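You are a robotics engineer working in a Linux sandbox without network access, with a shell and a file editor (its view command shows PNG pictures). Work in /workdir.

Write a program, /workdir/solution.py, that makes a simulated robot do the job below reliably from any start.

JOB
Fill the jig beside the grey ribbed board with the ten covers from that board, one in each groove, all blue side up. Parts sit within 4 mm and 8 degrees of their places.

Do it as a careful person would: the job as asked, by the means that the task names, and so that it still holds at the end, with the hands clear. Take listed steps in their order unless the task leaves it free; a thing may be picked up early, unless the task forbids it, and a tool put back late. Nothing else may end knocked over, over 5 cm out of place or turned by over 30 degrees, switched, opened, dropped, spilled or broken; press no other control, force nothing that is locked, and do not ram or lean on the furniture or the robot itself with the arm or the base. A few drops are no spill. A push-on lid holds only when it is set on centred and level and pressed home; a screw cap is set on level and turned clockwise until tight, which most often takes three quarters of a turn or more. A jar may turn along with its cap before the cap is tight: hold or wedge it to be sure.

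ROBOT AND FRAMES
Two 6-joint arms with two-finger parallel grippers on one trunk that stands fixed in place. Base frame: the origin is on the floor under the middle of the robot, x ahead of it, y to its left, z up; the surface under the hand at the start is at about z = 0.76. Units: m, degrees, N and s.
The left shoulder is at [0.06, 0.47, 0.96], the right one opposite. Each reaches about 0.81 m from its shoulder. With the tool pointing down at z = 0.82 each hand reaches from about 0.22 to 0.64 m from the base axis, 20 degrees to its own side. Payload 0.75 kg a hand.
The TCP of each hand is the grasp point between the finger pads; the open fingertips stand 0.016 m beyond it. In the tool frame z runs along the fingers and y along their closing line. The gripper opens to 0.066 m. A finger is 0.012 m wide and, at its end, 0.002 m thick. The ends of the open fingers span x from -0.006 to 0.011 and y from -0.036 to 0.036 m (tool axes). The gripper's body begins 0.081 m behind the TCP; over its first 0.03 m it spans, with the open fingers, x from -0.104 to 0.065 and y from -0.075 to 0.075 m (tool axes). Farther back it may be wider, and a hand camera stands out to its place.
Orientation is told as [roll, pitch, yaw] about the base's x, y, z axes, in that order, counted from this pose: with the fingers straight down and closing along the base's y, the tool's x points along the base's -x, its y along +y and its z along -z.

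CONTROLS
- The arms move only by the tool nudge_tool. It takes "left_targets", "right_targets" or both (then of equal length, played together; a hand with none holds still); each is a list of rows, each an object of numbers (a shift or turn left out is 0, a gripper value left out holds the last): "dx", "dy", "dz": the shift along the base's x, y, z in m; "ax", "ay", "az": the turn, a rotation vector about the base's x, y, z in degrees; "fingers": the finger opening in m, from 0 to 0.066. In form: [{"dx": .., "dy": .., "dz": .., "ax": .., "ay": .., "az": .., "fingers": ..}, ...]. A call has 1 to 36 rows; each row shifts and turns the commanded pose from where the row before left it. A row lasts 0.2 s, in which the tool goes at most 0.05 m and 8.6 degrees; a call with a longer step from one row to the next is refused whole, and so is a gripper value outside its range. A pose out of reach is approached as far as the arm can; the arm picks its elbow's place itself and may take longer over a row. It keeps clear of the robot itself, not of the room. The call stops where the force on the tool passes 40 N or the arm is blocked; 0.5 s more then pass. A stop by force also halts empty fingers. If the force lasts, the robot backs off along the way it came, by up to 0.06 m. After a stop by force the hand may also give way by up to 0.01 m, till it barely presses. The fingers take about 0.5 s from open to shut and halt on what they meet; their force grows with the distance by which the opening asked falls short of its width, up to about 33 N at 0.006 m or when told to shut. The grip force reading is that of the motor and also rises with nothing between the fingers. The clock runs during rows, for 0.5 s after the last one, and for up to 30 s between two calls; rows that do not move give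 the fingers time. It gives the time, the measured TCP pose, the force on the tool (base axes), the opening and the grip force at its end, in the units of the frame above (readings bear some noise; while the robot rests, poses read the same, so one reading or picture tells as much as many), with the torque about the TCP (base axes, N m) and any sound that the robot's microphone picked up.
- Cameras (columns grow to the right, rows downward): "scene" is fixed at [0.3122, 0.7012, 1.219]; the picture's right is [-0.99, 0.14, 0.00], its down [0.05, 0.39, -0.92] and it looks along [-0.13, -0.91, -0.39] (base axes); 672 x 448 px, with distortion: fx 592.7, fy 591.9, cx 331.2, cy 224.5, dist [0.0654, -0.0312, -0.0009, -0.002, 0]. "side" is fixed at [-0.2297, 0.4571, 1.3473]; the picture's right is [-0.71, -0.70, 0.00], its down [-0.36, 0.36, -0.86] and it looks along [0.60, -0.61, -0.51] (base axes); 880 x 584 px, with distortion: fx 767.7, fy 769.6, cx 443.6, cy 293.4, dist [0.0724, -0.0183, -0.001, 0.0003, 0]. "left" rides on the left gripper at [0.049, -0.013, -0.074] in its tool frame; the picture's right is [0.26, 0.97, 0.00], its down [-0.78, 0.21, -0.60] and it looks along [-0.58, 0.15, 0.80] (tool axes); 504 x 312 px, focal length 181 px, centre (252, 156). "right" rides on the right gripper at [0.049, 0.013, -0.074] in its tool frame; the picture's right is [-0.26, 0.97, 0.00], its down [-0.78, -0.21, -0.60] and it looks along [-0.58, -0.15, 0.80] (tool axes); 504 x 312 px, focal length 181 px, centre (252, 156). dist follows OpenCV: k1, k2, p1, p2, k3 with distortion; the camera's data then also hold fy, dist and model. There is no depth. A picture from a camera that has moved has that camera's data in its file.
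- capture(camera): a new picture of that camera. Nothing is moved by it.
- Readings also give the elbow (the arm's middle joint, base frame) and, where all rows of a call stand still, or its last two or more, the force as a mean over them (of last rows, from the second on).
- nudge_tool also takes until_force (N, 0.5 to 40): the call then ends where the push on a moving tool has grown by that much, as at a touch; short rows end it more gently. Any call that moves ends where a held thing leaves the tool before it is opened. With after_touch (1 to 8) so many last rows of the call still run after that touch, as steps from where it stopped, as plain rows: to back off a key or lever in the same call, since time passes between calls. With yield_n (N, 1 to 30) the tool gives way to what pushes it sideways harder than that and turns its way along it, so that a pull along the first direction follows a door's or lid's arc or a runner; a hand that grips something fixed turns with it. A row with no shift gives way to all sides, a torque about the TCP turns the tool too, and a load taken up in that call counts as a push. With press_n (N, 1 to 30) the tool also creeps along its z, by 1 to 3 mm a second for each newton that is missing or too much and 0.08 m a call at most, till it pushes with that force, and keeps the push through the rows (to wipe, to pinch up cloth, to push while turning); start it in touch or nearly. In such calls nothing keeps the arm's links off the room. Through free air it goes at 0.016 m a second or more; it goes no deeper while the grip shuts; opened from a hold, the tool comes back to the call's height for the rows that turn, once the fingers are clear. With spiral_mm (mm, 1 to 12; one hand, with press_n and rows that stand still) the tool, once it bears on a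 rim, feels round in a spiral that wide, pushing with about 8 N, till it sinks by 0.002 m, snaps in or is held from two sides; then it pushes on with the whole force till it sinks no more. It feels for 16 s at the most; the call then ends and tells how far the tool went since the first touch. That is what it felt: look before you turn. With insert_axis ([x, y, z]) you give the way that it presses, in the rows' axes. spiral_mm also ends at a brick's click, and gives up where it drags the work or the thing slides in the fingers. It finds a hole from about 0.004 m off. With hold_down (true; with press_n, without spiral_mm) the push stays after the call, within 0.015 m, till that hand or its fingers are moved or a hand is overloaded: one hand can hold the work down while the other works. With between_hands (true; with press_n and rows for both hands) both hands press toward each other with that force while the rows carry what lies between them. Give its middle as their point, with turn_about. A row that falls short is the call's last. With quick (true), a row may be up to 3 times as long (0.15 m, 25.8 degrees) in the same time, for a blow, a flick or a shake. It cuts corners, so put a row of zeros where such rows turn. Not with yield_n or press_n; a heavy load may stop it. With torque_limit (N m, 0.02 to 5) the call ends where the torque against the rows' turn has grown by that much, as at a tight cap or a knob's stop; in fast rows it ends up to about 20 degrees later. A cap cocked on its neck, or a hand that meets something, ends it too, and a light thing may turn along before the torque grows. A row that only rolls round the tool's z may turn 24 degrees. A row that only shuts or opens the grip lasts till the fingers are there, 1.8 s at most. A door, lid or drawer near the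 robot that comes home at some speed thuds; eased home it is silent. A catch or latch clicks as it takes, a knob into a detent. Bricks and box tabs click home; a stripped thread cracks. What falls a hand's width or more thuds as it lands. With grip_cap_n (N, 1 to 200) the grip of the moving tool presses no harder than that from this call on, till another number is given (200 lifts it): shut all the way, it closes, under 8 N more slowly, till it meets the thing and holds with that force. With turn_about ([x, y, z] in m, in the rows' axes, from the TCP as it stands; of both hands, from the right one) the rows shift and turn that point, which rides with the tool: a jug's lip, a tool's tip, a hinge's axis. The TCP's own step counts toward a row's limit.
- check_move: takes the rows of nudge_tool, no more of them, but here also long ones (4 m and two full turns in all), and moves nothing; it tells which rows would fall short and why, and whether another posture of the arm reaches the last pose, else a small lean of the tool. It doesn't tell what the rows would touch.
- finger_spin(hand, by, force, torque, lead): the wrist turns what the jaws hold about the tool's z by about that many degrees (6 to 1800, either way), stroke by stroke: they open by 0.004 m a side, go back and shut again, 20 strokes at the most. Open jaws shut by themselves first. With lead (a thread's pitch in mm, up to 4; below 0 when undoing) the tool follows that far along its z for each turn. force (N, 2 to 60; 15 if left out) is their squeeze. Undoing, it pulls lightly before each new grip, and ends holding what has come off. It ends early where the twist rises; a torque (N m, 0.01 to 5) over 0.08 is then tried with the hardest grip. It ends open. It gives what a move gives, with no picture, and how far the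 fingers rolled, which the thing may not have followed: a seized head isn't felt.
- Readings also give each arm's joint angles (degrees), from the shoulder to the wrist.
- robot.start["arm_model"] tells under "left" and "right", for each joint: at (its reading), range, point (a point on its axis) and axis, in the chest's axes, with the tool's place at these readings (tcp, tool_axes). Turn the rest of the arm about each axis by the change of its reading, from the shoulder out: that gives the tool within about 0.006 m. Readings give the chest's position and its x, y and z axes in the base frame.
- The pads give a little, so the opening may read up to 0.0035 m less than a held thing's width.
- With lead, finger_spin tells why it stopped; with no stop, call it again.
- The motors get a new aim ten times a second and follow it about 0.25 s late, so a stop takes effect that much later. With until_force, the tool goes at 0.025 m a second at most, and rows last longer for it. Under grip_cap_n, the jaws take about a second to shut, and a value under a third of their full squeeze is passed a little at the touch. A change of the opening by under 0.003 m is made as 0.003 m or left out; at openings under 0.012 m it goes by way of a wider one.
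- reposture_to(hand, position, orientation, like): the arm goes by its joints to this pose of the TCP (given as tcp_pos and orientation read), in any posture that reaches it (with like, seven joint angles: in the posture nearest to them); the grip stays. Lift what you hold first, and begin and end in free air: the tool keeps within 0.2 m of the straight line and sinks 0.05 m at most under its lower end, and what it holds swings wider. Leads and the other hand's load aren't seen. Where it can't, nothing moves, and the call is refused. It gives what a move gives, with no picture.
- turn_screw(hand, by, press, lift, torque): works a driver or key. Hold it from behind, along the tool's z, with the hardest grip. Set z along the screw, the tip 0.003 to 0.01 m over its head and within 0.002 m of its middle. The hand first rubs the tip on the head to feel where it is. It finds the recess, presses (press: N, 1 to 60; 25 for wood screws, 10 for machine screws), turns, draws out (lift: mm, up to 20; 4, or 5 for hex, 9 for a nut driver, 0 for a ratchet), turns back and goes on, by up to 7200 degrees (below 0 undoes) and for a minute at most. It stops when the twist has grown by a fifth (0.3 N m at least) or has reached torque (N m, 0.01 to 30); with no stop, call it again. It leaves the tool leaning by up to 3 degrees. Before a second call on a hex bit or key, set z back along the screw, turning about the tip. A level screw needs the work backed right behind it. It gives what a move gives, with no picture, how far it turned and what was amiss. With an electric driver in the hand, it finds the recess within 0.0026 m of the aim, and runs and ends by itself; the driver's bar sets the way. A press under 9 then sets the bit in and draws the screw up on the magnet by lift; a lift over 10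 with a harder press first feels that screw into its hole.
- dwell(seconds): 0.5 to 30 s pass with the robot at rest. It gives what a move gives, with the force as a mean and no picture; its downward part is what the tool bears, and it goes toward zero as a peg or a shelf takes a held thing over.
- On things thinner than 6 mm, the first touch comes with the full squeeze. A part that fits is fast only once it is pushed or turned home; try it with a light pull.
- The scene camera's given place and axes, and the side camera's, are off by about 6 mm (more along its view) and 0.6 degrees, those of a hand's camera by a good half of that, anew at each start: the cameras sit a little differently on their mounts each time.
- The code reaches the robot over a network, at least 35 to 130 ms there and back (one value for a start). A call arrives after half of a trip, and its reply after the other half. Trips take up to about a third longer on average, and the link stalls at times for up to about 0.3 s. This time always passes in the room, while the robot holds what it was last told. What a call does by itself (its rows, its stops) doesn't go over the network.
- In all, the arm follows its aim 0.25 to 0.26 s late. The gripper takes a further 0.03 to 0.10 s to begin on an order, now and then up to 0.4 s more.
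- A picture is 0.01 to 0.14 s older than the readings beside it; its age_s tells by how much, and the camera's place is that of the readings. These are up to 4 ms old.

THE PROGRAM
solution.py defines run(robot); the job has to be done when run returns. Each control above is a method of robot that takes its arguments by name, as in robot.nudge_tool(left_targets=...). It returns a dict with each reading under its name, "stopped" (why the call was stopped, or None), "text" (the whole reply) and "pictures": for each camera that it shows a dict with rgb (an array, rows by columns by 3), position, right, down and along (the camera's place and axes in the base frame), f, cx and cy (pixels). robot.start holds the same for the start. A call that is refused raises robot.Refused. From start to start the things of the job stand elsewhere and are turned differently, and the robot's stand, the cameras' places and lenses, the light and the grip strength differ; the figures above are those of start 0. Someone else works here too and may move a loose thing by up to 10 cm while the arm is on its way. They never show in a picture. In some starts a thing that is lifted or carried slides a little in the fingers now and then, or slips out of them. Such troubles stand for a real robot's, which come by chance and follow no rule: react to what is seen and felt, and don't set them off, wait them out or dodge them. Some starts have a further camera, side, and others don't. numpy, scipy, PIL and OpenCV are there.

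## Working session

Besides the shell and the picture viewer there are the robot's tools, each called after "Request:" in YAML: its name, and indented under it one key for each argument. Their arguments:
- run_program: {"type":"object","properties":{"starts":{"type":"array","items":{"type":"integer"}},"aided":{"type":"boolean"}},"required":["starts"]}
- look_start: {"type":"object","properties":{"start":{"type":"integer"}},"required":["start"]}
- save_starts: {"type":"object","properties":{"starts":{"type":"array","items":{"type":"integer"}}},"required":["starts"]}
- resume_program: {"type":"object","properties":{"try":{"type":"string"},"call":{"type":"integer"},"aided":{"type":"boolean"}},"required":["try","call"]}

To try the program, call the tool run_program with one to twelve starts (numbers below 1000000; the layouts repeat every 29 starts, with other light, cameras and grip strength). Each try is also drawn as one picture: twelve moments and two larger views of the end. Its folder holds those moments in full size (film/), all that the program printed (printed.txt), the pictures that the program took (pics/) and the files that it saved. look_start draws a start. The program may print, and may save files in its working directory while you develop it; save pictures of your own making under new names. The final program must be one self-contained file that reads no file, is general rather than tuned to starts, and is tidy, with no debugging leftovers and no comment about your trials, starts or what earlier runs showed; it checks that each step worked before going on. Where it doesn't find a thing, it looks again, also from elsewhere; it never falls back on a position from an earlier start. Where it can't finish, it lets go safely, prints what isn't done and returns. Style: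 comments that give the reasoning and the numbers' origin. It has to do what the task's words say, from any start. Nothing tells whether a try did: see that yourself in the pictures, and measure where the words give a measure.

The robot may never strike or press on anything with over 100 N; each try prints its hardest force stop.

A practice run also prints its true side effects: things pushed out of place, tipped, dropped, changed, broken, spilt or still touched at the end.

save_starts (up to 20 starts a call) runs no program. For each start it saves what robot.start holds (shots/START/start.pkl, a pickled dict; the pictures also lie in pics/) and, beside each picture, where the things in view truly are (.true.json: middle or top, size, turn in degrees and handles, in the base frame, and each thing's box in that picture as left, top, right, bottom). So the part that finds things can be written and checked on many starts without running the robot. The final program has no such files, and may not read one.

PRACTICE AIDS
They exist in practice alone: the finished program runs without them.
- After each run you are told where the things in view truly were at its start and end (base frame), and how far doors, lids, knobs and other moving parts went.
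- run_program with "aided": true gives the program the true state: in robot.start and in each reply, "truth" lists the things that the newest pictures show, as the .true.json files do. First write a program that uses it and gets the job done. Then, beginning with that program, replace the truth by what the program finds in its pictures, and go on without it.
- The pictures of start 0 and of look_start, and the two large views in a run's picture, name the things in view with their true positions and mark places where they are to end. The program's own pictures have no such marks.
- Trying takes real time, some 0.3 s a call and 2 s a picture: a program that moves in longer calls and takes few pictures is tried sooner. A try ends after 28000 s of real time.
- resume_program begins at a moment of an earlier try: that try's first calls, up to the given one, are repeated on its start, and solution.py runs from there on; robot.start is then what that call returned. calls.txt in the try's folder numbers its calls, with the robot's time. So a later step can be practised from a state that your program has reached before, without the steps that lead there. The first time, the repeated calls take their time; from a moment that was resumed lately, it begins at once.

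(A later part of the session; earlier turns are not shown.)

```bash
cd /workdir && sed -n 1,450p src/50_job.py
```

```text
# ---------------------------------------------------------------------------
# The job
# ---------------------------------------------------------------------------

HOVER = 25 * MM          # the last look before a grip or a release is taken from this far
PICK_WIDTH = 24 * MM     # 5 mm to spare on each side, and the neighbours are 26 mm away
RELEASE_WIDTH = 15.5 * MM  # the least that is over 3 mm more than a grip; smaller changes aren't made directly
FINGER_ROOM = 3.7 * MM   # over seated covers, which flip out if an edge is touched: 1 mm of pad, 2.5 mm of error
COMB_WIDTH = 26 * MM     # takes in a cover that has ridden up to the crest between two grooves
PRESS_WIDTH = 8 * MM     # both fingertips are on one cover's face
HANDOVER_WIDTH = 45 * MM
SIDE_FORCE = 10          # N; a cover weighs a few grams, and one that slips from a hard grip is flung far
END_FORCE = 30           # N; its round ends give the pads little to hold
GRIP_DEPTH = 3.3 * MM    # below a blue face; at about 1 mm the closing fingers roll the cover over
GRIP_OFFSET = 9 * MM     # off the middle: clear of the ribs, and with room for the other hand
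HAND_GAP = 19 * MM       # between two hands on one cover; their fingertips are 10 mm wide
LEANS = np.arange(-30, 31, 5) * DEG   # about the closing line; 15 degrees give 55 mm more reach
MOST_STEPS = 300         # a blue cover takes two steps and an orange one five, so about 40 in all
MOST_SETBACKS = 40       # room for every cover to slip, and for each to be hard to pick up again
MOST_COMBINGS = 3        # of one cover; if it still seems rolled then, the pictures mislead
MOST_ROLL = 7.5 * DEG    # rolls are seen to about 3 degrees; up to 10 a cover rights itself, from 14 it stays
MOST_MOVED = 0.16        # someone may move a thing by 0.1 m; what is seen much farther off is something else
DETOUR = 25              # what putting a cover down and taking it up again counts, like degrees of lean
# How far from its aim a cover may be let go: it has 2 mm of play lengthwise, and the round groove centres it across.
RELEASE_MISS = np.array([2 * MM, 1.1 * MM, 0.8 * MM, 4 * DEG, 4 * DEG, 1.5 * DEG])
# Scores of spot_on_jig, for orange and for blue: what a tidy jig stays under, and what a cover gives even in glare.
SURE_ON_JIG, FAINT_ON_JIG = (0.42, 0.12), (0.12, 0.05)
SURE_STRAY = 0.85        # of a cover's outline; the ends of other jigs on the bench fit up to 0.8 of it
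HALF_TURN = spin(z=np.pi)
BENCH = [np.array([x, y]) for x in (0.3, 0.45) for y in np.arange(-0.3, 0.31, 0.15)]   # places to search
MAT_SPOTS = [pose((x, y, TABLE), (0, 0, np.pi / 2))
             for x in np.arange(0.28, 0.44, 0.03) for y in np.arange(-0.09, 0.1, 0.03)]


class Cover:
    """A cover whose frame lies in its rim, with z toward the side that the hand sees."""

    def __init__(self, T, blue, likeness=1.0):
        self.pose, self.blue, self.likeness = T, blue, likeness
        self.gripped_at = T     # for one in the fingers: where it was before it may have slid
        self.by_ends = False    # to be gripped so, instead of by its sides
        self.deep = False       # so far between the fingers that it would fall too far into its groove
        self.on_edge = False    # rolled by a quarter turn in the fingers
        self.set_aside = False  # to be put down, so that the hand is free to look round

    def corners(self):
        depth = -COVER_THICK if self.blue else COVER_THICK
        return apply(self.pose, [[x, y, z] for x in (-33 * MM, 33 * MM) for y in (-7 * MM, 7 * MM) for z in (0, depth)])


def grasp(blue, lean, offset=GRIP_OFFSET):
    """The tip's pose in a cover's frame. The pads have to span the 2.3 mm of straight wall at the rim,
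    but in the jig each millimetre beyond that adds to the cover's fall."""
    depth = GRIP_DEPTH - 2.5 * MM * abs(np.sin(lean)) if blue else 1.2 * MM
    return shift(offset, 0, -depth) @ FINGERS_DOWN @ spin(y=lean)


def grasps(blue):
    return np.array([grasp(blue, lean) for lean in LEANS])


def end_grasp(lean):
    """The same for a grip by the two ends, with the fingertips' lower corners on the centre line."""
    return spin(z=np.pi / 2) @ FINGERS_DOWN @ spin(y=lean) @ shift(np.clip(lean / (10 * DEG), -1, 1) * 3 * MM)


def both_ways(poses):
    """Each pose, and next to it the same turned by half a turn."""
    return np.array([T @ turn for T in poses for turn in (np.eye(4), HALF_TURN)]).reshape(-1, 4, 4)


def within(T, half, points):
    return (np.abs(apply(inv(T), points)[..., :2]) < half).all(-1)


def distance(T, point):
    return np.linalg.norm(T[:2, 3] - point[:2])


def skew(A, B):
    """The angle between two things that are alike at both ends, seen from above."""
    return np.arcsin(abs(np.sin(heading(A) - heading(B))))


def fingertips(tip, width, inner=COVER_HALF[1] + MM):
    """Points under the ends of both fingers, on their way from this opening in to a cover's sides."""
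    return apply(tip, [[x, side * y, 0] for x in np.linspace(-4.6 * MM, 5.5 * MM, 5) for side in (1, -1)
                       for y in np.linspace(inner, width / 2 + 3 * MM, 4)])


class Job:
    def __init__(self, robot):
        self.robot = robot
        self.left, self.right = self.arms = Arm(robot, "left"), Arm(robot, "right")
        self.board = self.jig = None
        self.loose = []                # covers that lie about; those on the board move with it
        self.filled = np.zeros(len(GROOVES), bool)    # with a cover, blue side up
        self.askew = np.zeros(len(GROOVES), bool)     # which is rolled
        self.pressed = np.zeros(len(GROOVES), bool)   # level, since a hand was last at work there
        self.combings = np.zeros(len(GROOVES), int)
        self.parked = set()
        self.bad_spots = []            # resting places that weren't seen to be free
        self.misses = []               # (arm, place) of grips that failed
        self.views = []                # the last inspection's pictures, each with the jig's pose in it
        self.stock_taken = self.upset = self.done = False
        self.setbacks = self.searches = 0
        self.last_place = np.array([0.33, 0.0])   # where a hand last had a cover

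    def other(self, arm):
        return self.right if arm is self.left else self.left

    def holder(self):
        return next((arm for arm in self.arms if arm.held), None)

    def park(self, arm):
        if arm not in self.parked:
            arm.pass_through(shift(0.31, 0.38 * arm.outward, 1.0) @ FINGERS_DOWN)
            self.parked.add(arm)

    def use(self, arm):
        """The arms share the middle of the bench, so only one works there at a time."""
        self.park(self.other(arm))
        self.parked.discard(arm)

    # What lies where

    def on_board(self, T):
        return within(self.board, BOARD_HALF + 10 * MM, T[:3, 3])

    def at_edge(self, T):
        """Whether a cover at T may lean on the board's edge."""
        near, well_inside = (within(self.board, BOARD_HALF + margin * MM, T[:3, 3]) for margin in (30, -10))
        return near and not well_inside

    def on_jig(self, T):
        return self.jig is not None and within(self.jig, JIG_HALF, T[:3, 3])

    def cluttered(self):
        return any(self.on_jig(cover.pose) for cover in self.loose)

    def sunk(self, T):
        """Whether a cover at T lies lengthwise in a groove."""
        return within(self.jig, [6 * MM, JIG_HALF[1] - 9 * MM], T[:3, 3]) and skew(T, self.jig) < 8 * DEG

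    def in_groove(self, cover):
        """The same for a loose cover; a blue one in a groove wouldn't count as loose."""
        return not cover.blue and self.sunk(cover.pose)

    def hide_jig(self, picture):
        """Orange covers are told by their outline, which the jig's own edges would mimic."""
        corners = itertools.product(*zip(-JIG_HALF - MM, JIG_HALF + MM), (0, TABLE - JIG_TOP))
        picture.hide(apply(self.jig, list(corners)))

    def seat(self, groove):
        return self.jig @ shift(0, GROOVES[groove], SEAT)

    def ground(self, points, without=None):
        """The height of what lies under each point, leaving out a cover at the given pose."""
        height = np.full(points.shape[:-1], TABLE)
        height[within(self.board, BOARD_HALF, points)] = TABLE + 3 * MM
        for x in (-57, -19, 19, 57):
            height[within(self.board @ shift(x * MM), [2.5 * MM, 96 * MM], points)] = BOARD_TOP
        if self.jig is not None:
            height[within(self.jig, JIG_HALF, points)] = JIG_TOP
            for groove in np.flatnonzero(self.filled):
                height[within(self.seat(groove), COVER_HALF + MM, points)] = JIG_TOP + SEAT
        for cover in self.loose:
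            if cover is not without:
                under = within(cover.pose, COVER_HALF, points)
                height[under] = np.maximum(height[under], cover.pose[2, 3] + (0 if cover.blue else COVER_THICK))
        return height

    def resting(self, picture, T, blue, without):
        """The pose of a cover seen at T if it rests on what lies under it: it bridges the
        two supports, one on each side of its middle, that hold the middle highest."""
        T = pose(T[:3, 3], (0, 0, heading(T)))
        s = np.arange(0.5, 28, 1) * MM
        ahead, behind = (self.ground(apply(T, np.outer(s * side, [1, 0, 0])), without) for side in (1, -1))
        slope = (ahead[:, None] - behind) / (s[:, None] + s)
        middle = behind + slope * s - 0.002 * np.abs(slope)
        best = np.unravel_index(middle.argmax(), middle.shape)
        return picture.along_ray(T, middle[best] + blue * COVER_THICK) @ spin(y=-np.arctan(slope[best]))

    def measure(self, picture, T, blue, without=None):
        """The cover at about pose T, or None if no cover's outline is there."""
        def refine(T, lay):
            for _ in range(2):
                fit = fit_cover(picture, lay(T), blue, picture.spread(4 * MM, 6 * DEG, 0.5 * MM, 1 * DEG))
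                T = fit.pose
            return fit

        def on_mat(T):
            return picture.along_ray(flat(T, T[2, 3]), TABLE + blue * COVER_THICK)

        fit = refine(T, lambda T: self.resting(picture, T, blue, without))
        # One that seems to lean on the jig may as well lie on the mat beside it; only its size tells.
        middle = apply(on_mat(T), np.outer([-15 * MM, 0, 15 * MM], [1, 0, 0]))
        if self.ground(middle, without).max() == TABLE:
            fit = max(fit, refine(T, on_mat), key=lambda fit: fit.count)
        T = fit.pose
        note("    cover", blue, T[:3, 3] / MM, round(heading(T) / DEG), fit.count, round(fit.share, 2))  # DEV
        # A cover fills 40 % of this rectangle; the edge of an orange jig fills far more.
        alone = blue or within(self.board, BOARD_HALF, T[:3, 3]) or picture.shares(T, COVER_HALF + 6 * MM)[3] < 0.58
        # Highlights can take up much of the outline, but only on the mat does glare look like a cover.
        sure = fit.count >= 18 and fit.share > (0.45 if self.on_board(T) else 0.65)
        return Cover(T, blue, fit.share) if sure and alone else None

    def covers_in(self, picture, around, half, wanted, colours=(True, False)):
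        """The covers in a rectangle, one by one, but for those that are known by then."""
        for blue in colours:
            for T in spot_covers(picture, flat(around, BOARD_TOP + 2 * MM), half, blue):
                cover = wanted(T) and self.measure(picture, T, blue)
                if cover and not self.is_known(cover.pose):
                    yield cover

    def gather(self, *where):
        for cover in self.covers_in(*where):
            self.loose.append(cover)

    def is_known(self, T, without=None, across=9 * MM):
        return any(within(known.pose, [25 * MM, across], T[:3, 3]) and skew(T, known.pose) < 20 * DEG
                   for known in self.loose if known is not without)

    def missed_by(self, T):
        """The arm for each failed try to pick up a cover at T."""
        return [arm for arm, place in self.misses if distance(T, place) < 0.02]

    def missing(self):
        return len(GROOVES) - self.filled.sum() - len(self.loose)

    def see_board(self, arm, picture, point, radius):
        if self.board is None:
            riders, fits = [], find_boards(picture, shift(*point), radius, 90, [])
        else:
            riders = [cover for cover in self.loose if self.on_board(cover.pose)]
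            parts = [resting_part(inv(self.board) @ cover.pose, cover.blue) for cover in riders
                     if abs(cover.pose[2, 3] - BOARD_TOP - cover.blue * COVER_THICK) < MM
                     and cover.pose[2, 2] > np.cos(2 * DEG)]
            fits = [fit for fit in find_boards(picture, shift(*point) @ spin(z=heading(self.board)), radius, 45, parts)
                    if distance(fit.pose, self.board[:2, 3]) < MOST_MOVED]
        if not fits:
            return False
        board = flat(arm.level(picture, max(fits, key=lambda fit: fit.count), BOARD_TOP), BOARD_TOP)
        for cover in riders:
            cover.pose = board @ inv(self.board) @ cover.pose
        self.board = board
        note("  board", board[:3, 3] / MM, round(heading(board) / DEG, 1))  # DEV
        return True

    def see_jig(self, arm, picture, point, radius):
        """Other jigs stand on the bench too: ours is the empty one nearest the board, and is then followed."""
        if self.jig is None:
            last = self.board
            fits = [fit for fit in find_jigs(picture, shift(*point), radius, 90, [])
                    if picture.shares(fit.pose, JIG_HALF - 8 * MM)[2] < 0.05]
        else:
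            last, parts = self.jig, [seated_part(groove) for groove in np.flatnonzero(self.filled & ~self.askew)]
            fits = [fit for fit in find_jigs(picture, shift(*point) @ spin(z=heading(last)), radius, 60, parts)
                    if distance(fit.pose, last[:2, 3]) < MOST_MOVED]
        if not fits:
            return False
        fit = max(fits, key=lambda fit: fit.count - 0.5 * distance(fit.pose, last[:2, 3]) / MM)
        self.jig = flat(arm.level(picture, fit, JIG_TOP), JIG_TOP)
        note("  jig", self.jig[:3, 3] / MM, round(heading(self.jig) / DEG, 1))  # DEV
        return True

    def track_board(self, arm, picture):
        """From close by: where the board was, or where someone has moved it."""
        return any(self.see_board(arm, picture, self.board[:2, 3], radius) for radius in (0.04, 0.13))

    def track_jig(self, arm, picture):
        return any(self.see_jig(arm, picture, self.jig[:2, 3], radius) for radius in (0.04, 0.13))

    def overview(self, point, height, arm=None):
        """A picture from above a point. The fingers hide least just ahead of the camera."""
        arm = arm or (self.left if point[1] > 0 else self.right)
        self.use(arm)
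        ahead = np.array([min(point[0], 0.47), point[1]]) - arm.shoulder[:2]
        tips = arm.shoulder[:2] + unit(ahead) * min(np.linalg.norm(ahead) - 0.35 * height, 0.51)
        view = pose((*tips, TABLE + height), (0, 0, np.arctan2(ahead[1], ahead[0]))) @ FINGERS_DOWN
        arm.go(view, OPEN)
        return arm, arm.look()

    def seek(self, see, guess, arm=None):
        """Look for the board or the jig where it should be, then farther and farther from there.
        An arm that is given is about to work there, and looks from lower down."""
        for point in [guess] + sorted(BENCH, key=lambda point: np.linalg.norm(point - guess)):
            viewer, picture = self.overview(point, 0.12 if arm else 0.23, arm)
            if see(viewer, picture, point, 0.15):
                return picture
        raise Setback("the board or the jig isn't to be seen")

    def point_at(self, place, offset, back):
        """The arm and the tip's pose, in the frame of a place, that point at it with least effort."""
        options = [(arm, lean, turn @ shift(offset) @ FINGERS_DOWN @ spin(y=lean) @ shift(z=-back))
                   for arm in self.arms for turn in (np.eye(4), HALF_TURN) for lean in LEANS]
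        arm, _, tip = min(options, key=lambda option: option[0].effort(place @ option[2]) + abs(option[1]) / DEG)
        self.use(arm)
        return arm, tip

    def view_jig(self, along, back):
        """A picture of the jig from over a point along it, with its middle in the part that the fingers leave free."""
        for _ in range(3):
            arm, tip = self.point_at(self.jig @ shift(y=along), 15 * MM, back)
            arm.go(self.jig @ shift(y=along) @ tip, OPEN)
            picture, was = arm.look(), self.jig
            if not self.track_jig(arm, picture):
                self.seek(self.see_jig, self.jig[:2, 3])
            elif distance(self.jig, was[:2, 3]) < 0.03:
                return picture
        raise Setback("the jig isn't to be seen from close above")

    def inspect_jig(self):
        """Which grooves are filled, and which covers are rolled; any other cover there counts as loose."""
        def rolls(picture, grooves):
            """A row for each groove: the roll weighted by its sureness, and that weight."""
            found = np.zeros((len(GROOVES), 2))
            for groove in grooves:
                roll, doubt = fit_roll(picture, self.jig, groove) or (0, np.inf)
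                found[groove] = roll / doubt ** 2, 1 / doubt ** 2
            return found

        self.filled[:] = self.askew[:] = False
        self.loose = [cover for cover in self.loose if not (cover.blue and self.on_jig(cover.pose))]
        self.views = [(self.view_jig(0, 0.1), self.jig)]
        picture = copy.deepcopy(self.views[0][0])
        blue = np.array([picture.shares(self.seat(groove), COVER_HALF - [6 * MM, 2 * MM])[2]
                         for groove in range(len(GROOVES))])
        seen = 0.05 * rolls(picture, np.flatnonzero(blue > 0.5))   # from straight above, rolls are a poor guess
        self.filled = seen[:, 1] > 0
        for groove in np.flatnonzero(self.filled):
            picture.hide(Cover(self.seat(groove), True).corners())
        self.gather(picture, self.jig, JIG_HALF + 10 * MM, lambda T: not self.on_board(T), [True])
        # Other blue that lies lengthwise in a groove is a cover that is rolled, or half hidden by one that is.
        self.loose = [cover for cover in self.loose if not (cover.blue and self.sunk(cover.pose))]
        # A roll shows best at a slant, so each half of the jig is seen from over the other.
        for end in (-1, 1):
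            self.views.append((self.view_jig(end * 40 * MM, 0.04), self.jig))
            seen += rolls(self.views[-1][0], np.flatnonzero(self.filled & (end * GROOVES < 0)))
        self.askew = np.abs(seen[:, 0]) > MOST_ROLL * seen[:, 1]
        for T in spot_on_jig(self.views, True, blue > 0.3, SURE_ON_JIG[True]):
            T = self.jig @ T
            if not (self.sunk(T) or self.is_known(T)):
                self.loose.append(Cover(T, True))
        tipped = [groove for groove in self.grooves() if blue[groove] > 0.3]
        self.filled[tipped] = self.askew[tipped] = True
        note(" filled", self.filled.astype(int), "askew", np.flatnonzero(self.askew), "rolls", seen[:, 0] / np.maximum(seen[:, 1], 1e-9) / DEG)  # DEV

    def take_stock(self):
        """Find all ten covers: in the jig, on the board, or else on the mat."""
        self.loose, self.bad_spots = [], []
        if self.jig is not None:
            self.inspect_jig()
        # The hand's cameras see the bench in front of the robot from about its middle.
        guess = np.array([0.36, 0.08]) if self.board is None else self.board[:2, 3]
        picture = self.seek(self.see_board, guess)
        if distance(self.board, guess) > 0.05:
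            picture = self.seek(self.see_board, self.board[:2, 3])
        self.gather(picture, self.board, BOARD_HALF + 10 * MM, self.on_board)
        if self.jig is None:
            self.seek(self.see_jig, self.board[:2, 3] - [0, 0.18])

        if self.missing() > 0:
            if not self.views:
                self.inspect_jig()
            if not self.cluttered():   # else more may show once the jig is cleared
                self.search()
        self.stock_taken = True
        note(" stock", len(self.loose), self.filled.sum(), [(c.blue, (c.pose[:3, 3] / MM).round()) for c in self.loose if not self.on_board(c.pose)])  # DEV

    def search(self):
        """Look for covers that have fallen: on the jig, where they hardly show, or on the mat. A false
        find would hide that one still lies in a groove, so doubtful finds come last."""
        def on_jig(blue, least):
            return [Cover(self.jig @ T, blue) for T in spot_on_jig(self.views, blue, self.filled, least[blue])]

        def accept(cover):
            # From this high, the two arms' pictures disagree by up to 20 mm.
            across = 9 * MM if self.on_jig(cover.pose) else 22 * MM
            if self.missing() > 0 and not self.is_known(cover.pose, across=across):
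                self.loose.append(cover)

        def doubt(cover):
            near = self.at_edge(cover.pose) or within(self.jig, JIG_HALF + 30 * MM, cover.pose[:3, 3])
            return len(self.missed_by(cover.pose)) // 2 + (not near)

        for cover in on_jig(False, SURE_ON_JIG):
            accept(cover)
        # Glare and the fingers hide other things from another place, so no two searches are alike.
        aside, doubtful = [0.04, 0.06] * np.sin(np.array([2.4, 1.7]) * self.searches), []
        self.searches += 1
        for point in [self.last_place] + sorted(BENCH, key=lambda point: np.linalg.norm(point - self.last_place)):
            if self.missing() <= 0:
                return
            arm, picture = self.overview(point + aside, 0.16)
            if distance(self.board, point) < 0.15 and self.see_board(arm, picture, self.board[:2, 3], 0.04):
                self.gather(picture, self.board, BOARD_HALF + 10 * MM, self.on_board)
            margin = 0 if self.see_jig(arm, picture, self.jig[:2, 3], 0.04) else 15 * MM
            self.hide_jig(picture)

            # Covers in trays and other jigs aren't ours: a stray one has mat round it.
            def stray(T):
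                return (not self.on_board(T) and not within(self.jig, JIG_HALF + margin, T[:3, 3])
                        and picture.shares(T, COVER_HALF + 12 * MM)[1] > 0.25)

            for cover in self.covers_in(picture, shift(*point), np.full(2, 0.13), stray):
                if cover.likeness > SURE_STRAY and len(self.missed_by(cover.pose)) < 2:
                    accept(cover)
                else:
                    doubtful.append(cover)
        # The least likely are only tried when nothing else is left to do.
        doubtful += on_jig(True, FAINT_ON_JIG) + on_jig(False, FAINT_ON_JIG)
        for cover in sorted(doubtful, key=lambda cover: (doubt(cover), -cover.likeness)):
            if doubt(cover) == 0 or not self.loose:
                accept(cover)

    def look(self, arm):
        """A picture. If the hand holds a cover, its place in the fingers is measured anew, as it may slide."""
        picture = arm.look()
        if arm.held and not arm.held.on_edge:
            expected = picture.tip @ arm.held.gripped_at
            pivot = inv(arm.held.gripped_at)[:3, 3] * [1, 0, 0]
            # The jaws fix the cover across; it can only slide and swing between them.
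            spread = [5 * MM, 0.4 * MM, (2.5 if arm.held.deep else 1.2) * MM, 1 * DEG, 4 * DEG, 0.7 * DEG]
            starts = [shift(x * MM) @ spin(y=a * DEG) for x, a in ((0, 0), (-5, 0), (5, 0), (0, -10), (0, 10))]
            fits = [fit_cover(picture, expected, arm.held.blue, spread, expected @ T, pivot) for T in starts]
            fit = max(fits, key=lambda fit: fit.count + 2 * (fit is fits[0]))
            note("   held", gap(np.eye(4), inv(expected) @ fit.pose) / np.repeat([MM, DEG], 3), "tip in cover", inv(inv(picture.tip) @ fit.pose)[:3, 3] / MM, fit.count, round(fit.share, 2), fit.doubt / np.repeat([MM, DEG], 3))  # DEV
            if fit.count >= 15:
                arm.held.pose = inv(picture.tip) @ fit.pose
                slid = gap(expected, fit.pose)
                if np.linalg.norm(slid[:3]) > 2.5 * MM or np.linalg.norm(slid[3:]) > 4 * DEG:
                    arm.held.gripped_at = arm.held.pose
        if arm.held:
            picture.hide(apply(picture.tip, arm.held.corners()))
        return picture

    # Planning

    def grooves(self):
        """The grooves that are still empty and have nothing lying over them."""
        def free(groove):
            line = apply(self.seat(groove), np.outer(np.linspace(-30, 30, 13) * MM, [1, 0, 0]))
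            return not any(within(cover.pose, COVER_HALF + 5 * MM, line).any() for cover in self.loose)

        return [groove for groove in np.flatnonzero(~self.filled) if free(groove)]

    def to_straighten(self):
```

```bash
cd /workdir && sed -n 451,900p src/50_job.py; cat src/90_dev.py
```

```text
        return np.flatnonzero(self.askew & (self.combings < MOST_COMBINGS))

    def spots(self):
        """Free resting places for a cover: on the board's ribs, or on the mat."""
        def free(T):
            area = apply(T, [[x * MM, y * MM, 0] for x in range(-42, 43, 7) for y in range(-24, 25, 6)])
            return self.ground(area).max() <= T[2, 3] + MM and all(distance(T, spot) > 0.02 for spot in self.bad_spots)

        slots = [self.board @ shift(x, y) for x in ROWS for y in SLOTS]
        return [T for T in slots + MAT_SPOTS if free(T)]

    def to_grooves(self, arm, grips):
        """The effort for each free groove, both ways round (rows), and each grip (columns)."""
        return arm.effort(both_ways([self.seat(groove) for groove in self.grooves()])[:, None] @ grips)

    def to_spots(self, arm, grips, spots):
        """The same for resting places, counting in the way from there to the jig with the better arm."""
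        places, onward = both_ways(spots)[:, None] @ shift(z=COVER_THICK), np.full(len(spots), 2e3)
        for helper in self.arms:
            rest = self.to_grooves(helper, grasps(True)).min(0, initial=1e3) + np.abs(LEANS) / DEG
            ways = (helper.effort(places @ grasps(True)) + rest).reshape(-1, 2 * len(LEANS))
            onward = np.minimum(onward, ways.min(1))
        # On the ribs the fingertips have more room than on the mat.
        on_mat = places[:, 0, 2, 3] < BOARD_TOP
        return arm.effort(places @ grips) + (DETOUR + np.repeat(onward, 2) + 5 * on_mat)[:, None]

    def onward(self, arm):
        """For each lean, the effort from a blue cover in this hand to the jig."""
        grips = grasps(True)
        ways = np.vstack([self.to_grooves(arm, grips), self.to_spots(arm, grips, self.spots())])
        return ways.min(0, initial=3e3) + np.abs(LEANS) / DEG

    def choose(self):
        """The easiest cover to deal with next, with the arm, the way round and the lean to take it."""
        onward = {arm: self.onward(arm) for arm in self.arms}
        options = []
        for cover in self.loose:
            # One that lies over the jig is in the way of the others.
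            urgency = 500 * within(self.jig, JIG_HALF + 5 * MM, cover.pose[:3, 3])
            missed = self.missed_by(cover.pose)
            # With no room beside it, a cover is taken by its ends, and with none there either it waits for
            # the others to go. A grip can spare about half its depth. Every third try is made the other way.
            spare = (1.6 if cover.blue else 2.2) * MM
            beside, beyond = (max(min(grip[0] for grip in self.grips(cover, by_ends, 0)) - spare, 0)
                              for by_ends in (False, True))
            urgency -= 40 * min(beside, beyond) / MM
            cover.by_ends = (self.in_groove(cover) or beyond < beside) != (len(missed) % 3 == 2)
            grips = np.array([end_grasp(lean) for lean in LEANS]) if cover.by_ends else grasps(cover.blue)
            for arm in self.arms:
                rest = onward[arm] if cover.blue else np.abs(LEANS) / DEG + 4 * DETOUR + onward[self.other(arm)].min()
                ways = both_ways([cover.pose])
                effort = arm.effort(ways[:, None] @ grips) + rest + 2 * cover.by_ends * np.abs(LEANS) / DEG
                way, lean = np.unravel_index(effort.argmin(), effort.shape)
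                cost = effort[way, lean] + 30 * missed.count(arm) - urgency
                options.append((cost, arm, cover, ways[way], LEANS[lean]))
        effort, arm, cover, cover.pose, lean = min(options, key=lambda option: option[0])
        if effort == np.inf:
            raise Setback("no loose cover is within reach")
        note("choose", arm.side, cover.blue, cover.pose[:3, 3] / MM, round(heading(cover.pose) / DEG), "lean", round(lean / DEG), "effort", round(effort))  # DEV
        return arm, cover, lean

    # Handling

    def lacking(self, cover, tip, width):
        """How much higher the hand has to be for its fingers to clear what lies round a cover; may be negative."""
        backs = [apply(tip, finger_corners(width + MM, side, range(2, 17, 2))) for side in (1, -1)]
        points = np.vstack([fingertips(tip, width, COVER_HALF[0 if width == OPEN else 1] + MM), *backs])
        return (self.ground(points, cover) + 0.4 * MM - points[:, 2]).max()

    def grips(self, cover, by_ends, lean):
        """The grips of one kind on a cover, each as what it lacks, the tip's pose and the opening."""
        if by_ends:
            # A groove keeps a cover within 2 mm of its middle.
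            centring = -0.6 * (inv(self.jig) @ cover.pose)[0, 3] * self.in_groove(cover) * self.jig[:3, 0]
            middle = shift(*centring) @ cover.pose @ shift(z=-2.5 * MM if cover.blue else -1.2 * MM)
            grips = [(middle @ shift(y=y * MM) @ end_grasp(lean), OPEN) for y in (0, -2, 2, -4, 4)]
        else:
            grips = [(cover.pose @ grasp(cover.blue, lean, x * MM) @ shift(y=y * MM), PICK_WIDTH - narrower * MM)
                     for x in range(-24, 25, 3) for y, narrower in ((0, 0), (0, 5), (-1, 5), (1, 5))]
        return [(self.lacking(cover, tip, width), tip, width) for tip, width in grips]

    def clear_grip(self, cover, lean, last=None):
        """A grip and an opening with which the fingers touch nothing but the cover; at best the last one."""
        def cost(grip):
            rise, tip, width = grip
            if_off = max(self.lacking(cover, tip @ shift(x), width) for x in (-1.5 * MM, 1.5 * MM))
            return max(rise, 0) + 0.1 * max(if_off, 0) + 0.04 * (distance(tip, best[:2, 3]) - width)

        grips = self.grips(cover, cover.by_ends, lean)
        best = last if last is not None else grips[0][1] if cover.by_ends else cover.pose @ grasp(cover.blue, lean)
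        rise, tip, width = min(grips, key=cost)
        # A deep grip is safer against slips, and an orange cover isn't let fall into a groove from it.
        return shift(z=np.clip(rise, 0 if cover.blue else -2.8 * MM, 2.2 * MM)) @ tip, width

    def find_again(self, arm, cover):
        """Measure a cover from just above it, with the hand levelled by what the cover lies on."""
        picture = arm.look()
        if self.on_board(cover.pose):
            # From over its edge, too little of the board may be in view.
            if not (self.track_board(arm, picture) or self.at_edge(cover.pose)):
                raise Setback("the board isn't where it was")
        elif within(self.jig, JIG_HALF + 40 * MM, cover.pose[:3, 3]):
            on_jig = inv(self.jig) @ cover.pose
            if self.track_jig(arm, picture):
                cover.pose = self.jig @ on_jig
            elif self.on_jig(cover.pose):
                raise Setback("the jig isn't where it was")
        if self.on_jig(cover.pose):
            near = spot_on_jig([(picture, self.jig)], cover.blue, self.filled, FAINT_ON_JIG[cover.blue],
                               flat(inv(self.jig) @ cover.pose, 0), np.full(2, 12 * MM), 20)
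            seen = near and Cover(self.resting(picture, self.jig @ near[0], cover.blue, cover), cover.blue)
            note("    on jig", near and (near[0][:3, 3] / MM, round(heading(near[0]) / DEG)))  # DEV
        else:
            if not cover.blue:
                self.hide_jig(picture)
            near = [T for T in spot_covers(picture, cover.pose, np.full(2, 20 * MM), cover.blue, 30)
                    if not self.is_known(T, cover)]
            seen = self.measure(picture, min(near, key=lambda T: distance(T, cover.pose[:2, 3]), default=cover.pose),
                                cover.blue, cover)
        if not seen:
            raise Setback("a cover isn't where it was")
        cover.pose = seen.pose
        return picture

    def feel_height(self, arm, cover, tip, width):
        """Where pictures don't give the hand's height, touch the ground with the fingers on both sides of the cover."""
        def room(tip):
            points = fingertips(tip, width, width / 2)
            return (points[:, 2] - self.ground(points, cover)).min()

        arm.settle(shift(z=12 * MM) @ tip, [3 * MM, 1.5 * MM, 3 * MM], width)
        for beyond in (3 * MM, 6 * MM, 9 * MM):
            arm.press(tip[2, 3] - room(tip) - beyond)
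            note("  felt", beyond / MM, room(arm.tip) / MM)  # DEV
            if room(arm.tip) > 1.8 * MM - beyond:
                arm.lift -= room(arm.tip)
                arm.doubt, arm.levelled_at = np.array([0.4 * MM, arm.doubt[1]]), arm.tip
                break
        arm.move_by([0, 0, HOVER])

    def pick(self, arm, cover, lean):
        self.use(arm)
        self.misses.append((arm, cover.pose[:2, 3]))
        if self.at_edge(cover.pose):   # so the board is seen by the same arm at least once
            self.seek(self.see_board, self.board[:2, 3], arm)
        # One from the jig is set aside, as it may have hidden others.
        from_jig = within(self.jig, JIG_HALF + 20 * MM, cover.pose[:3, 3]) and not self.on_board(cover.pose)
        felt = missed = False
        tip, width = self.clear_grip(cover, lean)
        for _ in range(8):
            arm.go(shift(z=HOVER) @ tip, width)
            was = cover.pose
            picture = self.find_again(arm, cover)
            tip, width = self.clear_grip(cover, lean, cover.pose @ inv(was) @ tip)
            away = gap(shift(z=HOVER) @ tip, arm.tip)
            note("  away", away / np.repeat([MM, DEG], 3))  # DEV
            if np.linalg.norm(away[:3]) > 10 * MM or np.linalg.norm(away[3:]) > 8 * DEG:
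                continue
            if picture.doubt[0] > 1.1 * MM and not felt:
                self.feel_height(arm, cover, tip, width)
                felt = True
                continue
            # The finger that touches first rolls a blue cover on its belly, by 15 degrees for each millimetre.
            across = (0.8 if cover.blue or cover.by_ends else 1.5) * MM
            aim = shift(z=-1.2 * MM * missed) @ tip
            # The hand comes straight down past whatever stands near the fingers.
            near = apply(aim, [[x * MM, y * MM, 0] for x in range(-21, 22, 3) for y in range(-48, 49, 3)])
            plumb = self.ground(near).max() + MM - aim[2, 3]
            # The open fingers clear a cover's ends by only 2 mm, and one may come down on it.
            for aside in (0, 2 * MM, -2 * MM)[:1 + 2 * cover.by_ends]:
                arm.settle(aim @ shift(y=aside), [2 * MM, across, 0.6 * MM], width, plumb=plumb)
                if arm.tip[2, 3] < tip[2, 3] + 2 * MM:
                    break
            # A finger that has come down on a rib would drag the board along.
            if arm.tip[2, 3] < tip[2, 3] + COVER_THICK:
                arm.shut(END_FORCE if cover.by_ends else SIDE_FORCE)
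            note("  shut", arm.width, apply(inv(tip), arm.tip[:3, 3]) / MM)  # DEV
            # The hand may rise while the fingers shut, which leaves them too high on the cover.
            if arm.grips_cover() and (missed or arm.tip[2, 3] < tip[2, 3] + (1.8 if cover.blue else 3.5) * MM):
                break
            arm.set_fingers(width)
            arm.move_by([0, 0, HOVER])
            if missed:
                raise Setback("the fingers don't close on a cover")
            missed = True
        else:
            raise Setback("the hand doesn't get above the cover")
        self.loose.remove(cover)
        arm.held = (Cover if cover.by_ends else centred)(inv(arm.tip) @ cover.pose, cover.blue)
        if from_jig:
            arm.held.set_aside, self.stock_taken = True, False
        arm.move_by([0, 0, HOVER])
        self.misses = [miss for miss in self.misses if distance(cover.pose, miss[1]) > 0.03]
        self.look(arm)

    def release_pose(self, arm, place, room):
        """The tip's pose that holds the cover right over a place, just clear and with room under the fingertips."""
        tip = place @ inv(arm.held.pose)
        points = fingertips(tip, RELEASE_WIDTH)
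        return shift(z=max((self.ground(points) + room - points[:, 2]).max(), MM)) @ tip

    def let_go(self, arm):
        width = OPEN if arm.width > RELEASE_WIDTH else PICK_WIDTH if arm.held.on_edge else RELEASE_WIDTH
        arm.held = None
        arm.set_fingers(width)
        arm.move_by([0, 0, HOVER])

    def fill(self, arm, groove, way):
        """Only 2 mm are left between seated covers, too little for a finger. So the cover is let go
        with its belly in the groove's mouth and the fingertips just above its neighbours."""
        def target():
            return self.release_pose(arm, self.seat(groove) @ (HALF_TURN if way else np.eye(4)), FINGER_ROOM)

        note("fill", arm.side, groove, way)  # DEV
        arm.go(shift(z=HOVER) @ target())
        for attempt in range(9):
            if not self.track_jig(arm, self.look(arm)):
                raise Setback("the jig isn't where it was")
            tip = target()
            if arm.effort(tip, FULL_REACH) == np.inf:
                return
            miss = gap(np.eye(4), inv(self.seat(groove)) @ arm.tip @ inv(tip) @ self.seat(groove))
            note("  miss", miss / np.repeat([MM, DEG], 3), "fall", round(((tip @ arm.held.pose)[2, 3] - JIG_TOP - SEAT) / MM, 1))  # DEV
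            if (np.abs(miss) < RELEASE_MISS * (1 + attempt / 10)).all():
                break
            if np.linalg.norm(miss[:2]) > 12 * MM or np.linalg.norm(miss[3:]) > 8 * DEG:
                arm.go(shift(z=HOVER) @ tip)
            elif not arm.settle(tip, [1.6 * MM, 0.8 * MM, 0.6 * MM]) and arm.tip[2, 3] > tip[2, 3] + 1.2 * MM:
                raise Setback("something is in the way over a groove")
        else:
            raise Setback("the cover doesn't come to its groove")
        self.let_go(arm)
        self.filled[groove], self.pressed[:] = True, False
        picture = arm.look()
        if not self.track_jig(arm, picture):
            raise Setback("the jig doesn't look as it should")
        for near in np.flatnonzero(self.filled & (np.abs(GROOVES - GROOVES[groove]) < 20 * MM)):
            if near == groove or picture.shares(self.seat(near), COVER_HALF)[0] > 0.7:
                roll, doubt = fit_roll(picture, self.jig, near) or (np.inf, 0)
                if abs(roll) > MOST_ROLL + 1.5 * doubt and self.combings[near] < MOST_COMBINGS:
                    raise Setback("a cover may not lie level in its groove")

    def press_level(self, groove):
        """Friction keeps a rolled cover so, and a roll of up to 13 degrees hardly shows. So both fingertips,
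        side by side on its face, press each cover level. If it is seen to be rolled, they first close
        just above its neighbours, which pushes its raised edge back into the groove."""
        note("press", groove, self.askew[groove])  # DEV
        arm, tip = self.point_at(self.seat(groove), 0, 0)
        tip = shift(z=-fingertips(tip, PRESS_WIDTH)[:, 2].min()) @ tip
        for height in (HOVER, 10 * MM):
            arm.go(self.seat(groove) @ shift(z=height) @ tip, COMB_WIDTH)
            if not self.track_jig(arm, arm.look()):
                raise Setback("the jig isn't where it was")
        if self.askew[groove]:
            self.combings[groove] += 1
            self.pressed[max(groove - 1, 0):groove + 2] = False
            arm.settle(self.seat(groove) @ shift(z=2 * MM) @ tip, [3 * MM, 0.8 * MM, 0.5 * MM])
            arm.set_fingers(COMB_WIDTH / 2)
        arm.settle(self.seat(groove) @ shift(z=6 * MM) @ tip, [3 * MM, 0.6 * MM, MM], PRESS_WIDTH)
        if arm.width > PRESS_WIDTH + 2 * MM:
            raise Setback("the fingers are too far apart to press on a cover")
        arm.press((self.seat(groove) @ tip)[2, 3] - 2 * MM)
        note("  pressed", apply(inv(self.seat(groove) @ tip), arm.tip[:3, 3]) / MM, round(arm.width / MM, 1))  # DEV
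        self.pressed[groove] = True
        arm.move_by([0, 0, HOVER])

    def put_down(self, arm, spot):
        """Leave the cover on a resting place, from where either arm can take it."""
        def place():
            return spot @ shift(z=arm.held.blue * COVER_THICK)

        note("put", arm.side, spot[:3, 3] / MM)  # DEV
        self.bad_spots.append(spot[:2, 3])   # till it is seen to be free
        on_board = inv(self.board) @ spot
        arm.go(shift(z=HOVER) @ place() @ inv(arm.held.pose))
        picture = self.look(arm)
        if self.on_board(spot):
            if not self.track_board(arm, picture):
                return
            spot = self.board @ on_board
            _, _, blue, orange = picture.shares(spot, COVER_HALF + [3 * MM, 12 * MM])
            if blue + orange > 0.1 or distance(place() @ inv(arm.held.pose), arm.tip[:2, 3]) > 15 * MM:
                return
        else:
            self.track_board(arm, picture) or self.track_jig(arm, picture)
            _, mat, blue, _ = picture.shares(spot, COVER_HALF + [8 * MM, 14 * MM])
            if mat + blue < 0.9 or mat < 0.3:
                return
        self.bad_spots.pop()
        cover = Cover(place(), arm.held.blue)
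        arm.settle(self.release_pose(arm, cover.pose, 2 * MM), [2 * MM, 2 * MM, MM])
        self.let_go(arm)
        self.loose.append(cover)

    def turn_over(self, giver):
        """The hands meet level and face to face, so the taker gets the cover from its blue side."""
        taker = self.other(giver)
        self.parked.clear()
        note("turn over", giver.side)  # DEV
        # 0.14 m up, the grippers' bodies clear the bench by 0.06 m.
        meeting = shift(0.35, np.clip(self.board[1, 3], -0.02, 0.12), TABLE + 0.14) @ spin(x=-np.pi / 2)
        if giver is self.right:
            meeting = meeting @ spin(y=np.pi)
        giver.go(meeting @ inv(giver.held.pose))
        self.look(giver)
        face = giver.tip @ giver.held.pose @ spin(y=np.pi)
        offset = np.clip(HAND_GAP - inv(giver.held.pose)[0, 3], GRIP_OFFSET, 20 * MM)
        # Seen against the other hand, the cover's distance is only known to 5 mm, so reach well past it.
        grip = grasp(True, 0, offset) @ shift(z=10 * MM - GRIP_DEPTH)

        taker.go(face @ grip @ shift(z=-0.1), HANDOVER_WIDTH)
        spread = np.array([15 * MM, 15 * MM, 12 * MM, 3 * DEG, 4 * DEG, 6 * DEG])
        for stand_off in (60 * MM, 25 * MM):
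            taker.settle(face @ grip @ shift(z=-stand_off), np.full(3, 5 * MM), back=30 * MM)
            picture = taker.look()
            starts = spot_covers(picture, face, np.full(2, 30 * MM), True, 18) + [face]
            fit = max((fit_cover(picture, face, True, spread, T) for T in starts), key=lambda fit: fit.count)
            note("  face", gap(np.eye(4), inv(face) @ fit.pose) / np.repeat([MM, DEG], 3), fit.count, round(fit.share, 2), fit.doubt / np.repeat([MM, DEG], 3))  # DEV
            if fit.count < 20 or fit.share < 0.6:
                raise Setback("the cover isn't to be seen in the other hand")
            face, spread = fit.pose, np.hypot(fit.doubt, np.repeat([3 * MM, 0.5 * DEG], 3))
        taker.settle(face @ grip, [2 * MM, 1.2 * MM, 1.2 * MM], back=30 * MM)
        held = centred(inv(taker.tip) @ face, True)
        taker.shut(SIDE_FORCE)
        if not taker.grips_cover():
            raise Setback("the second hand didn't close on the cover")
        giver.held, taker.held, held.deep = None, held, True
        giver.set_fingers(HANDOVER_WIDTH)
        giver.move_by(-0.06 * giver.tip[:3, 2])
        self.use(taker)
        self.look(taker)

    def deliver(self, arm):
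        if not (arm.held.blue or arm.held.set_aside):
            return self.turn_over(arm)
        self.use(arm)
        grip, spots = inv(arm.held.pose)[None], self.spots()
        direct, detour = self.to_grooves(arm, grip), self.to_spots(arm, grip, spots)
        if not (arm.held.deep or arm.held.set_aside) and direct.min(initial=np.inf) < detour.min(initial=np.inf):
            self.fill(arm, self.grooves()[direct.argmin() // 2], direct.argmin() % 2)
        elif detour.min(initial=np.inf) < np.inf:
            self.put_down(arm, both_ways(spots)[detour.argmin()])
        else:
            raise Setback("there is no place within reach for the cover")

    def back_off(self):
        """After a setback: the commands are set anew, and the hands draw back from whatever they are at."""
        reply = self.robot.dwell(seconds=0.5)
        for arm in self.arms:
            arm.read(reply)
            arm.take_over()
        for arm in sorted(self.arms, key=lambda arm: arm.held is not None):
            if arm not in self.parked:
                level = arm.tip[2, 2] > -0.5
                if arm.held:
                    arm.held.set_aside = True
                else:
                    arm.set_fingers(HANDOVER_WIDTH if level else max(arm.width, RELEASE_WIDTH))
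                arm.move_by(-0.05 * arm.tip[:3, 2] if level else [0, 0, HOVER])

    def step(self):
        """Do the next thing that the job needs."""
        if self.holder():
            self.deliver(self.holder())
        elif not self.stock_taken:
            self.take_stock()
        elif len(self.to_straighten()) and not self.cluttered():
            self.press_level(self.to_straighten()[0])
            self.inspect_jig()
        elif self.filled.all() and not self.pressed.all():
            self.press_level(self.pressed.argmin())
        elif self.filled.all():
            self.inspect_jig()
            self.done = self.filled.all() and not len(self.to_straighten())
        elif self.loose:
            self.pick(*self.choose())
        else:
            raise Setback("a cover is missing")

    def leave(self, patient):
        """Put down what is held, on a resting place while there is patience, and take the hands away."""
        for arm in self.arms:
            if arm.held and patient:
                arm.held.set_aside = True
                return self.deliver(arm)
        for arm in self.arms:
            if arm.held:
                arm.go(flat(arm.tip @ FINGERS_DOWN, JIG_TOP + 10 * MM) @ FINGERS_DOWN)
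                self.let_go(arm)
        for arm in self.arms:
            self.park(arm)

    def attempt(self, action, *arguments):
        """After a setback the hands draw back first, and then stock is taken anew."""
        holder = self.holder()
        try:
            if self.upset:
                self.back_off()
                self.upset = False
            action(*arguments)
        except (Setback, ValueError) as setback:   # the latter from a fit that has nothing to go by
            print(f"Setback: {setback}.")
            self.stock_taken, self.upset, self.setbacks = False, True, self.setbacks + 1
        if holder:
            self.last_place = holder.carried_to

    def work(self):
        for arm in self.arms:
            arm.take_over()
        for _ in range(MOST_STEPS):
            if not self.done and self.setbacks < MOST_SETBACKS:
                self.attempt(self.step)
        for tries in range(10):
            if len(self.parked) < len(self.arms):
                self.attempt(self.leave, tries < 5)
        self.report()

    def report(self):
        undone = [f"groove {groove + 1} has no cover with its blue side up" for groove in np.flatnonzero(~self.filled)]
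        undone += [f"the cover in groove {groove + 1} may not lie level" for groove in np.flatnonzero(self.askew)]
        undone += [f"the {arm.side} hand isn't clear of the work" for arm in self.arms if arm not in self.parked]
        if not (self.done or undone):
            undone = ["the last look at the jig"]
        print("Not done: " + "; ".join(undone) + "." if undone else "All ten covers lie in the jig, blue side up.")


def centred(T, blue):
    """A cover at T in the tip frame, once the jaws have shut on it: midway between them and square to them."""
    return Cover(shift(T[0, 3], 0, T[2, 3]) @ FINGERS_DOWN @ spin(y=np.arctan2(T[2, 0], -T[0, 0])), blue)


def run(robot):
    Job(robot).work()


import pickle as _pk, copy as _cp, time as _tm
np.set_printoptions(precision=1, suppress=True, linewidth=220)
_SPY = []; INJECT = 0; DROPS = 3; SEED = 0
def note(*a): print(f'[{len(_SPY[0].log) if _SPY else 0}]', *a)
def trace(p):
    s = _SPY[0]; s.pics += 1
    s.log[-1][2]['state'] = dict(tip=p.tip.copy(), mount=p.mount.copy(), doubt=np.array(p.doubt))
    note('  picture', s.pics, s.log[-1][1]['camera'])
class Spy:
    """Development only: records calls and replies."""
    def __init__(s, r): s._r = r; s.log = []; s.start = r.start; s.Refused = r.Refused; s.pics = s.drops = 0; s.last = {k: v for k, v in r.start.items() if k != "pictures"}; s.rng = np.random.default_rng(int(abs(r.start["left_tcp_pos"][0] * 1e4 + r.start["right_tcp_pos"][1] * 7e5)) + SEED)
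    def __getattr__(s, name):
        f = getattr(s._r, name)
        def call(**kw):
            side = 'left' if 'left_targets' in kw else 'right'
            rows = kw.get(side + '_targets', []); L = s.last
            k = s.rng.geometric(INJECT) if INJECT and s.drops < DROPS else 99
            if k <= len(rows) and len(rows) > 3 and 'fingers' not in rows[0] and .0085 < L[side + '_width'] < .015 and L[side + '_gripper_force'] > 5:
                rows = [dict(r) for r in rows[:k]]; rows[max(k - 2, 0)]['fingers'] = .02
                f(**{side + '_targets': rows}); d = f(**{side + '_targets': [dict(fingers=0)] * 3})
                d['injected'] = True; s.drops += 1; note('inject')
                s.log.append((name, {side + '_targets': rows}, dict(L, pictures=None)))
            else: d = f(**kw)
            if 'left_width' in d: s.last = {k: v for k, v in d.items() if k != 'pictures'}
            e = {k: v for k, v in d.items() if k not in ('pictures',)}
            if d.get('pictures'):
                e['pictures'] = {c: dict(p, rgb=cv2.imencode('.png', p['rgb'])[1]) for c, p in d['pictures'].items()}
            s.log.append((name, _cp.deepcopy(kw), e)); return d
        return call
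_run = run
def run(robot):
    spy = Spy(robot); _SPY[:] = [spy]
    try: _run(spy)
    except BaseException:
        import traceback; print(traceback.format_exc())
    finally:
        _pk.dump((spy.start, spy.log), open('log.pkl', 'wb'))
        print('cpu', _tm.process_time())
        print('\n' * 4000)
```

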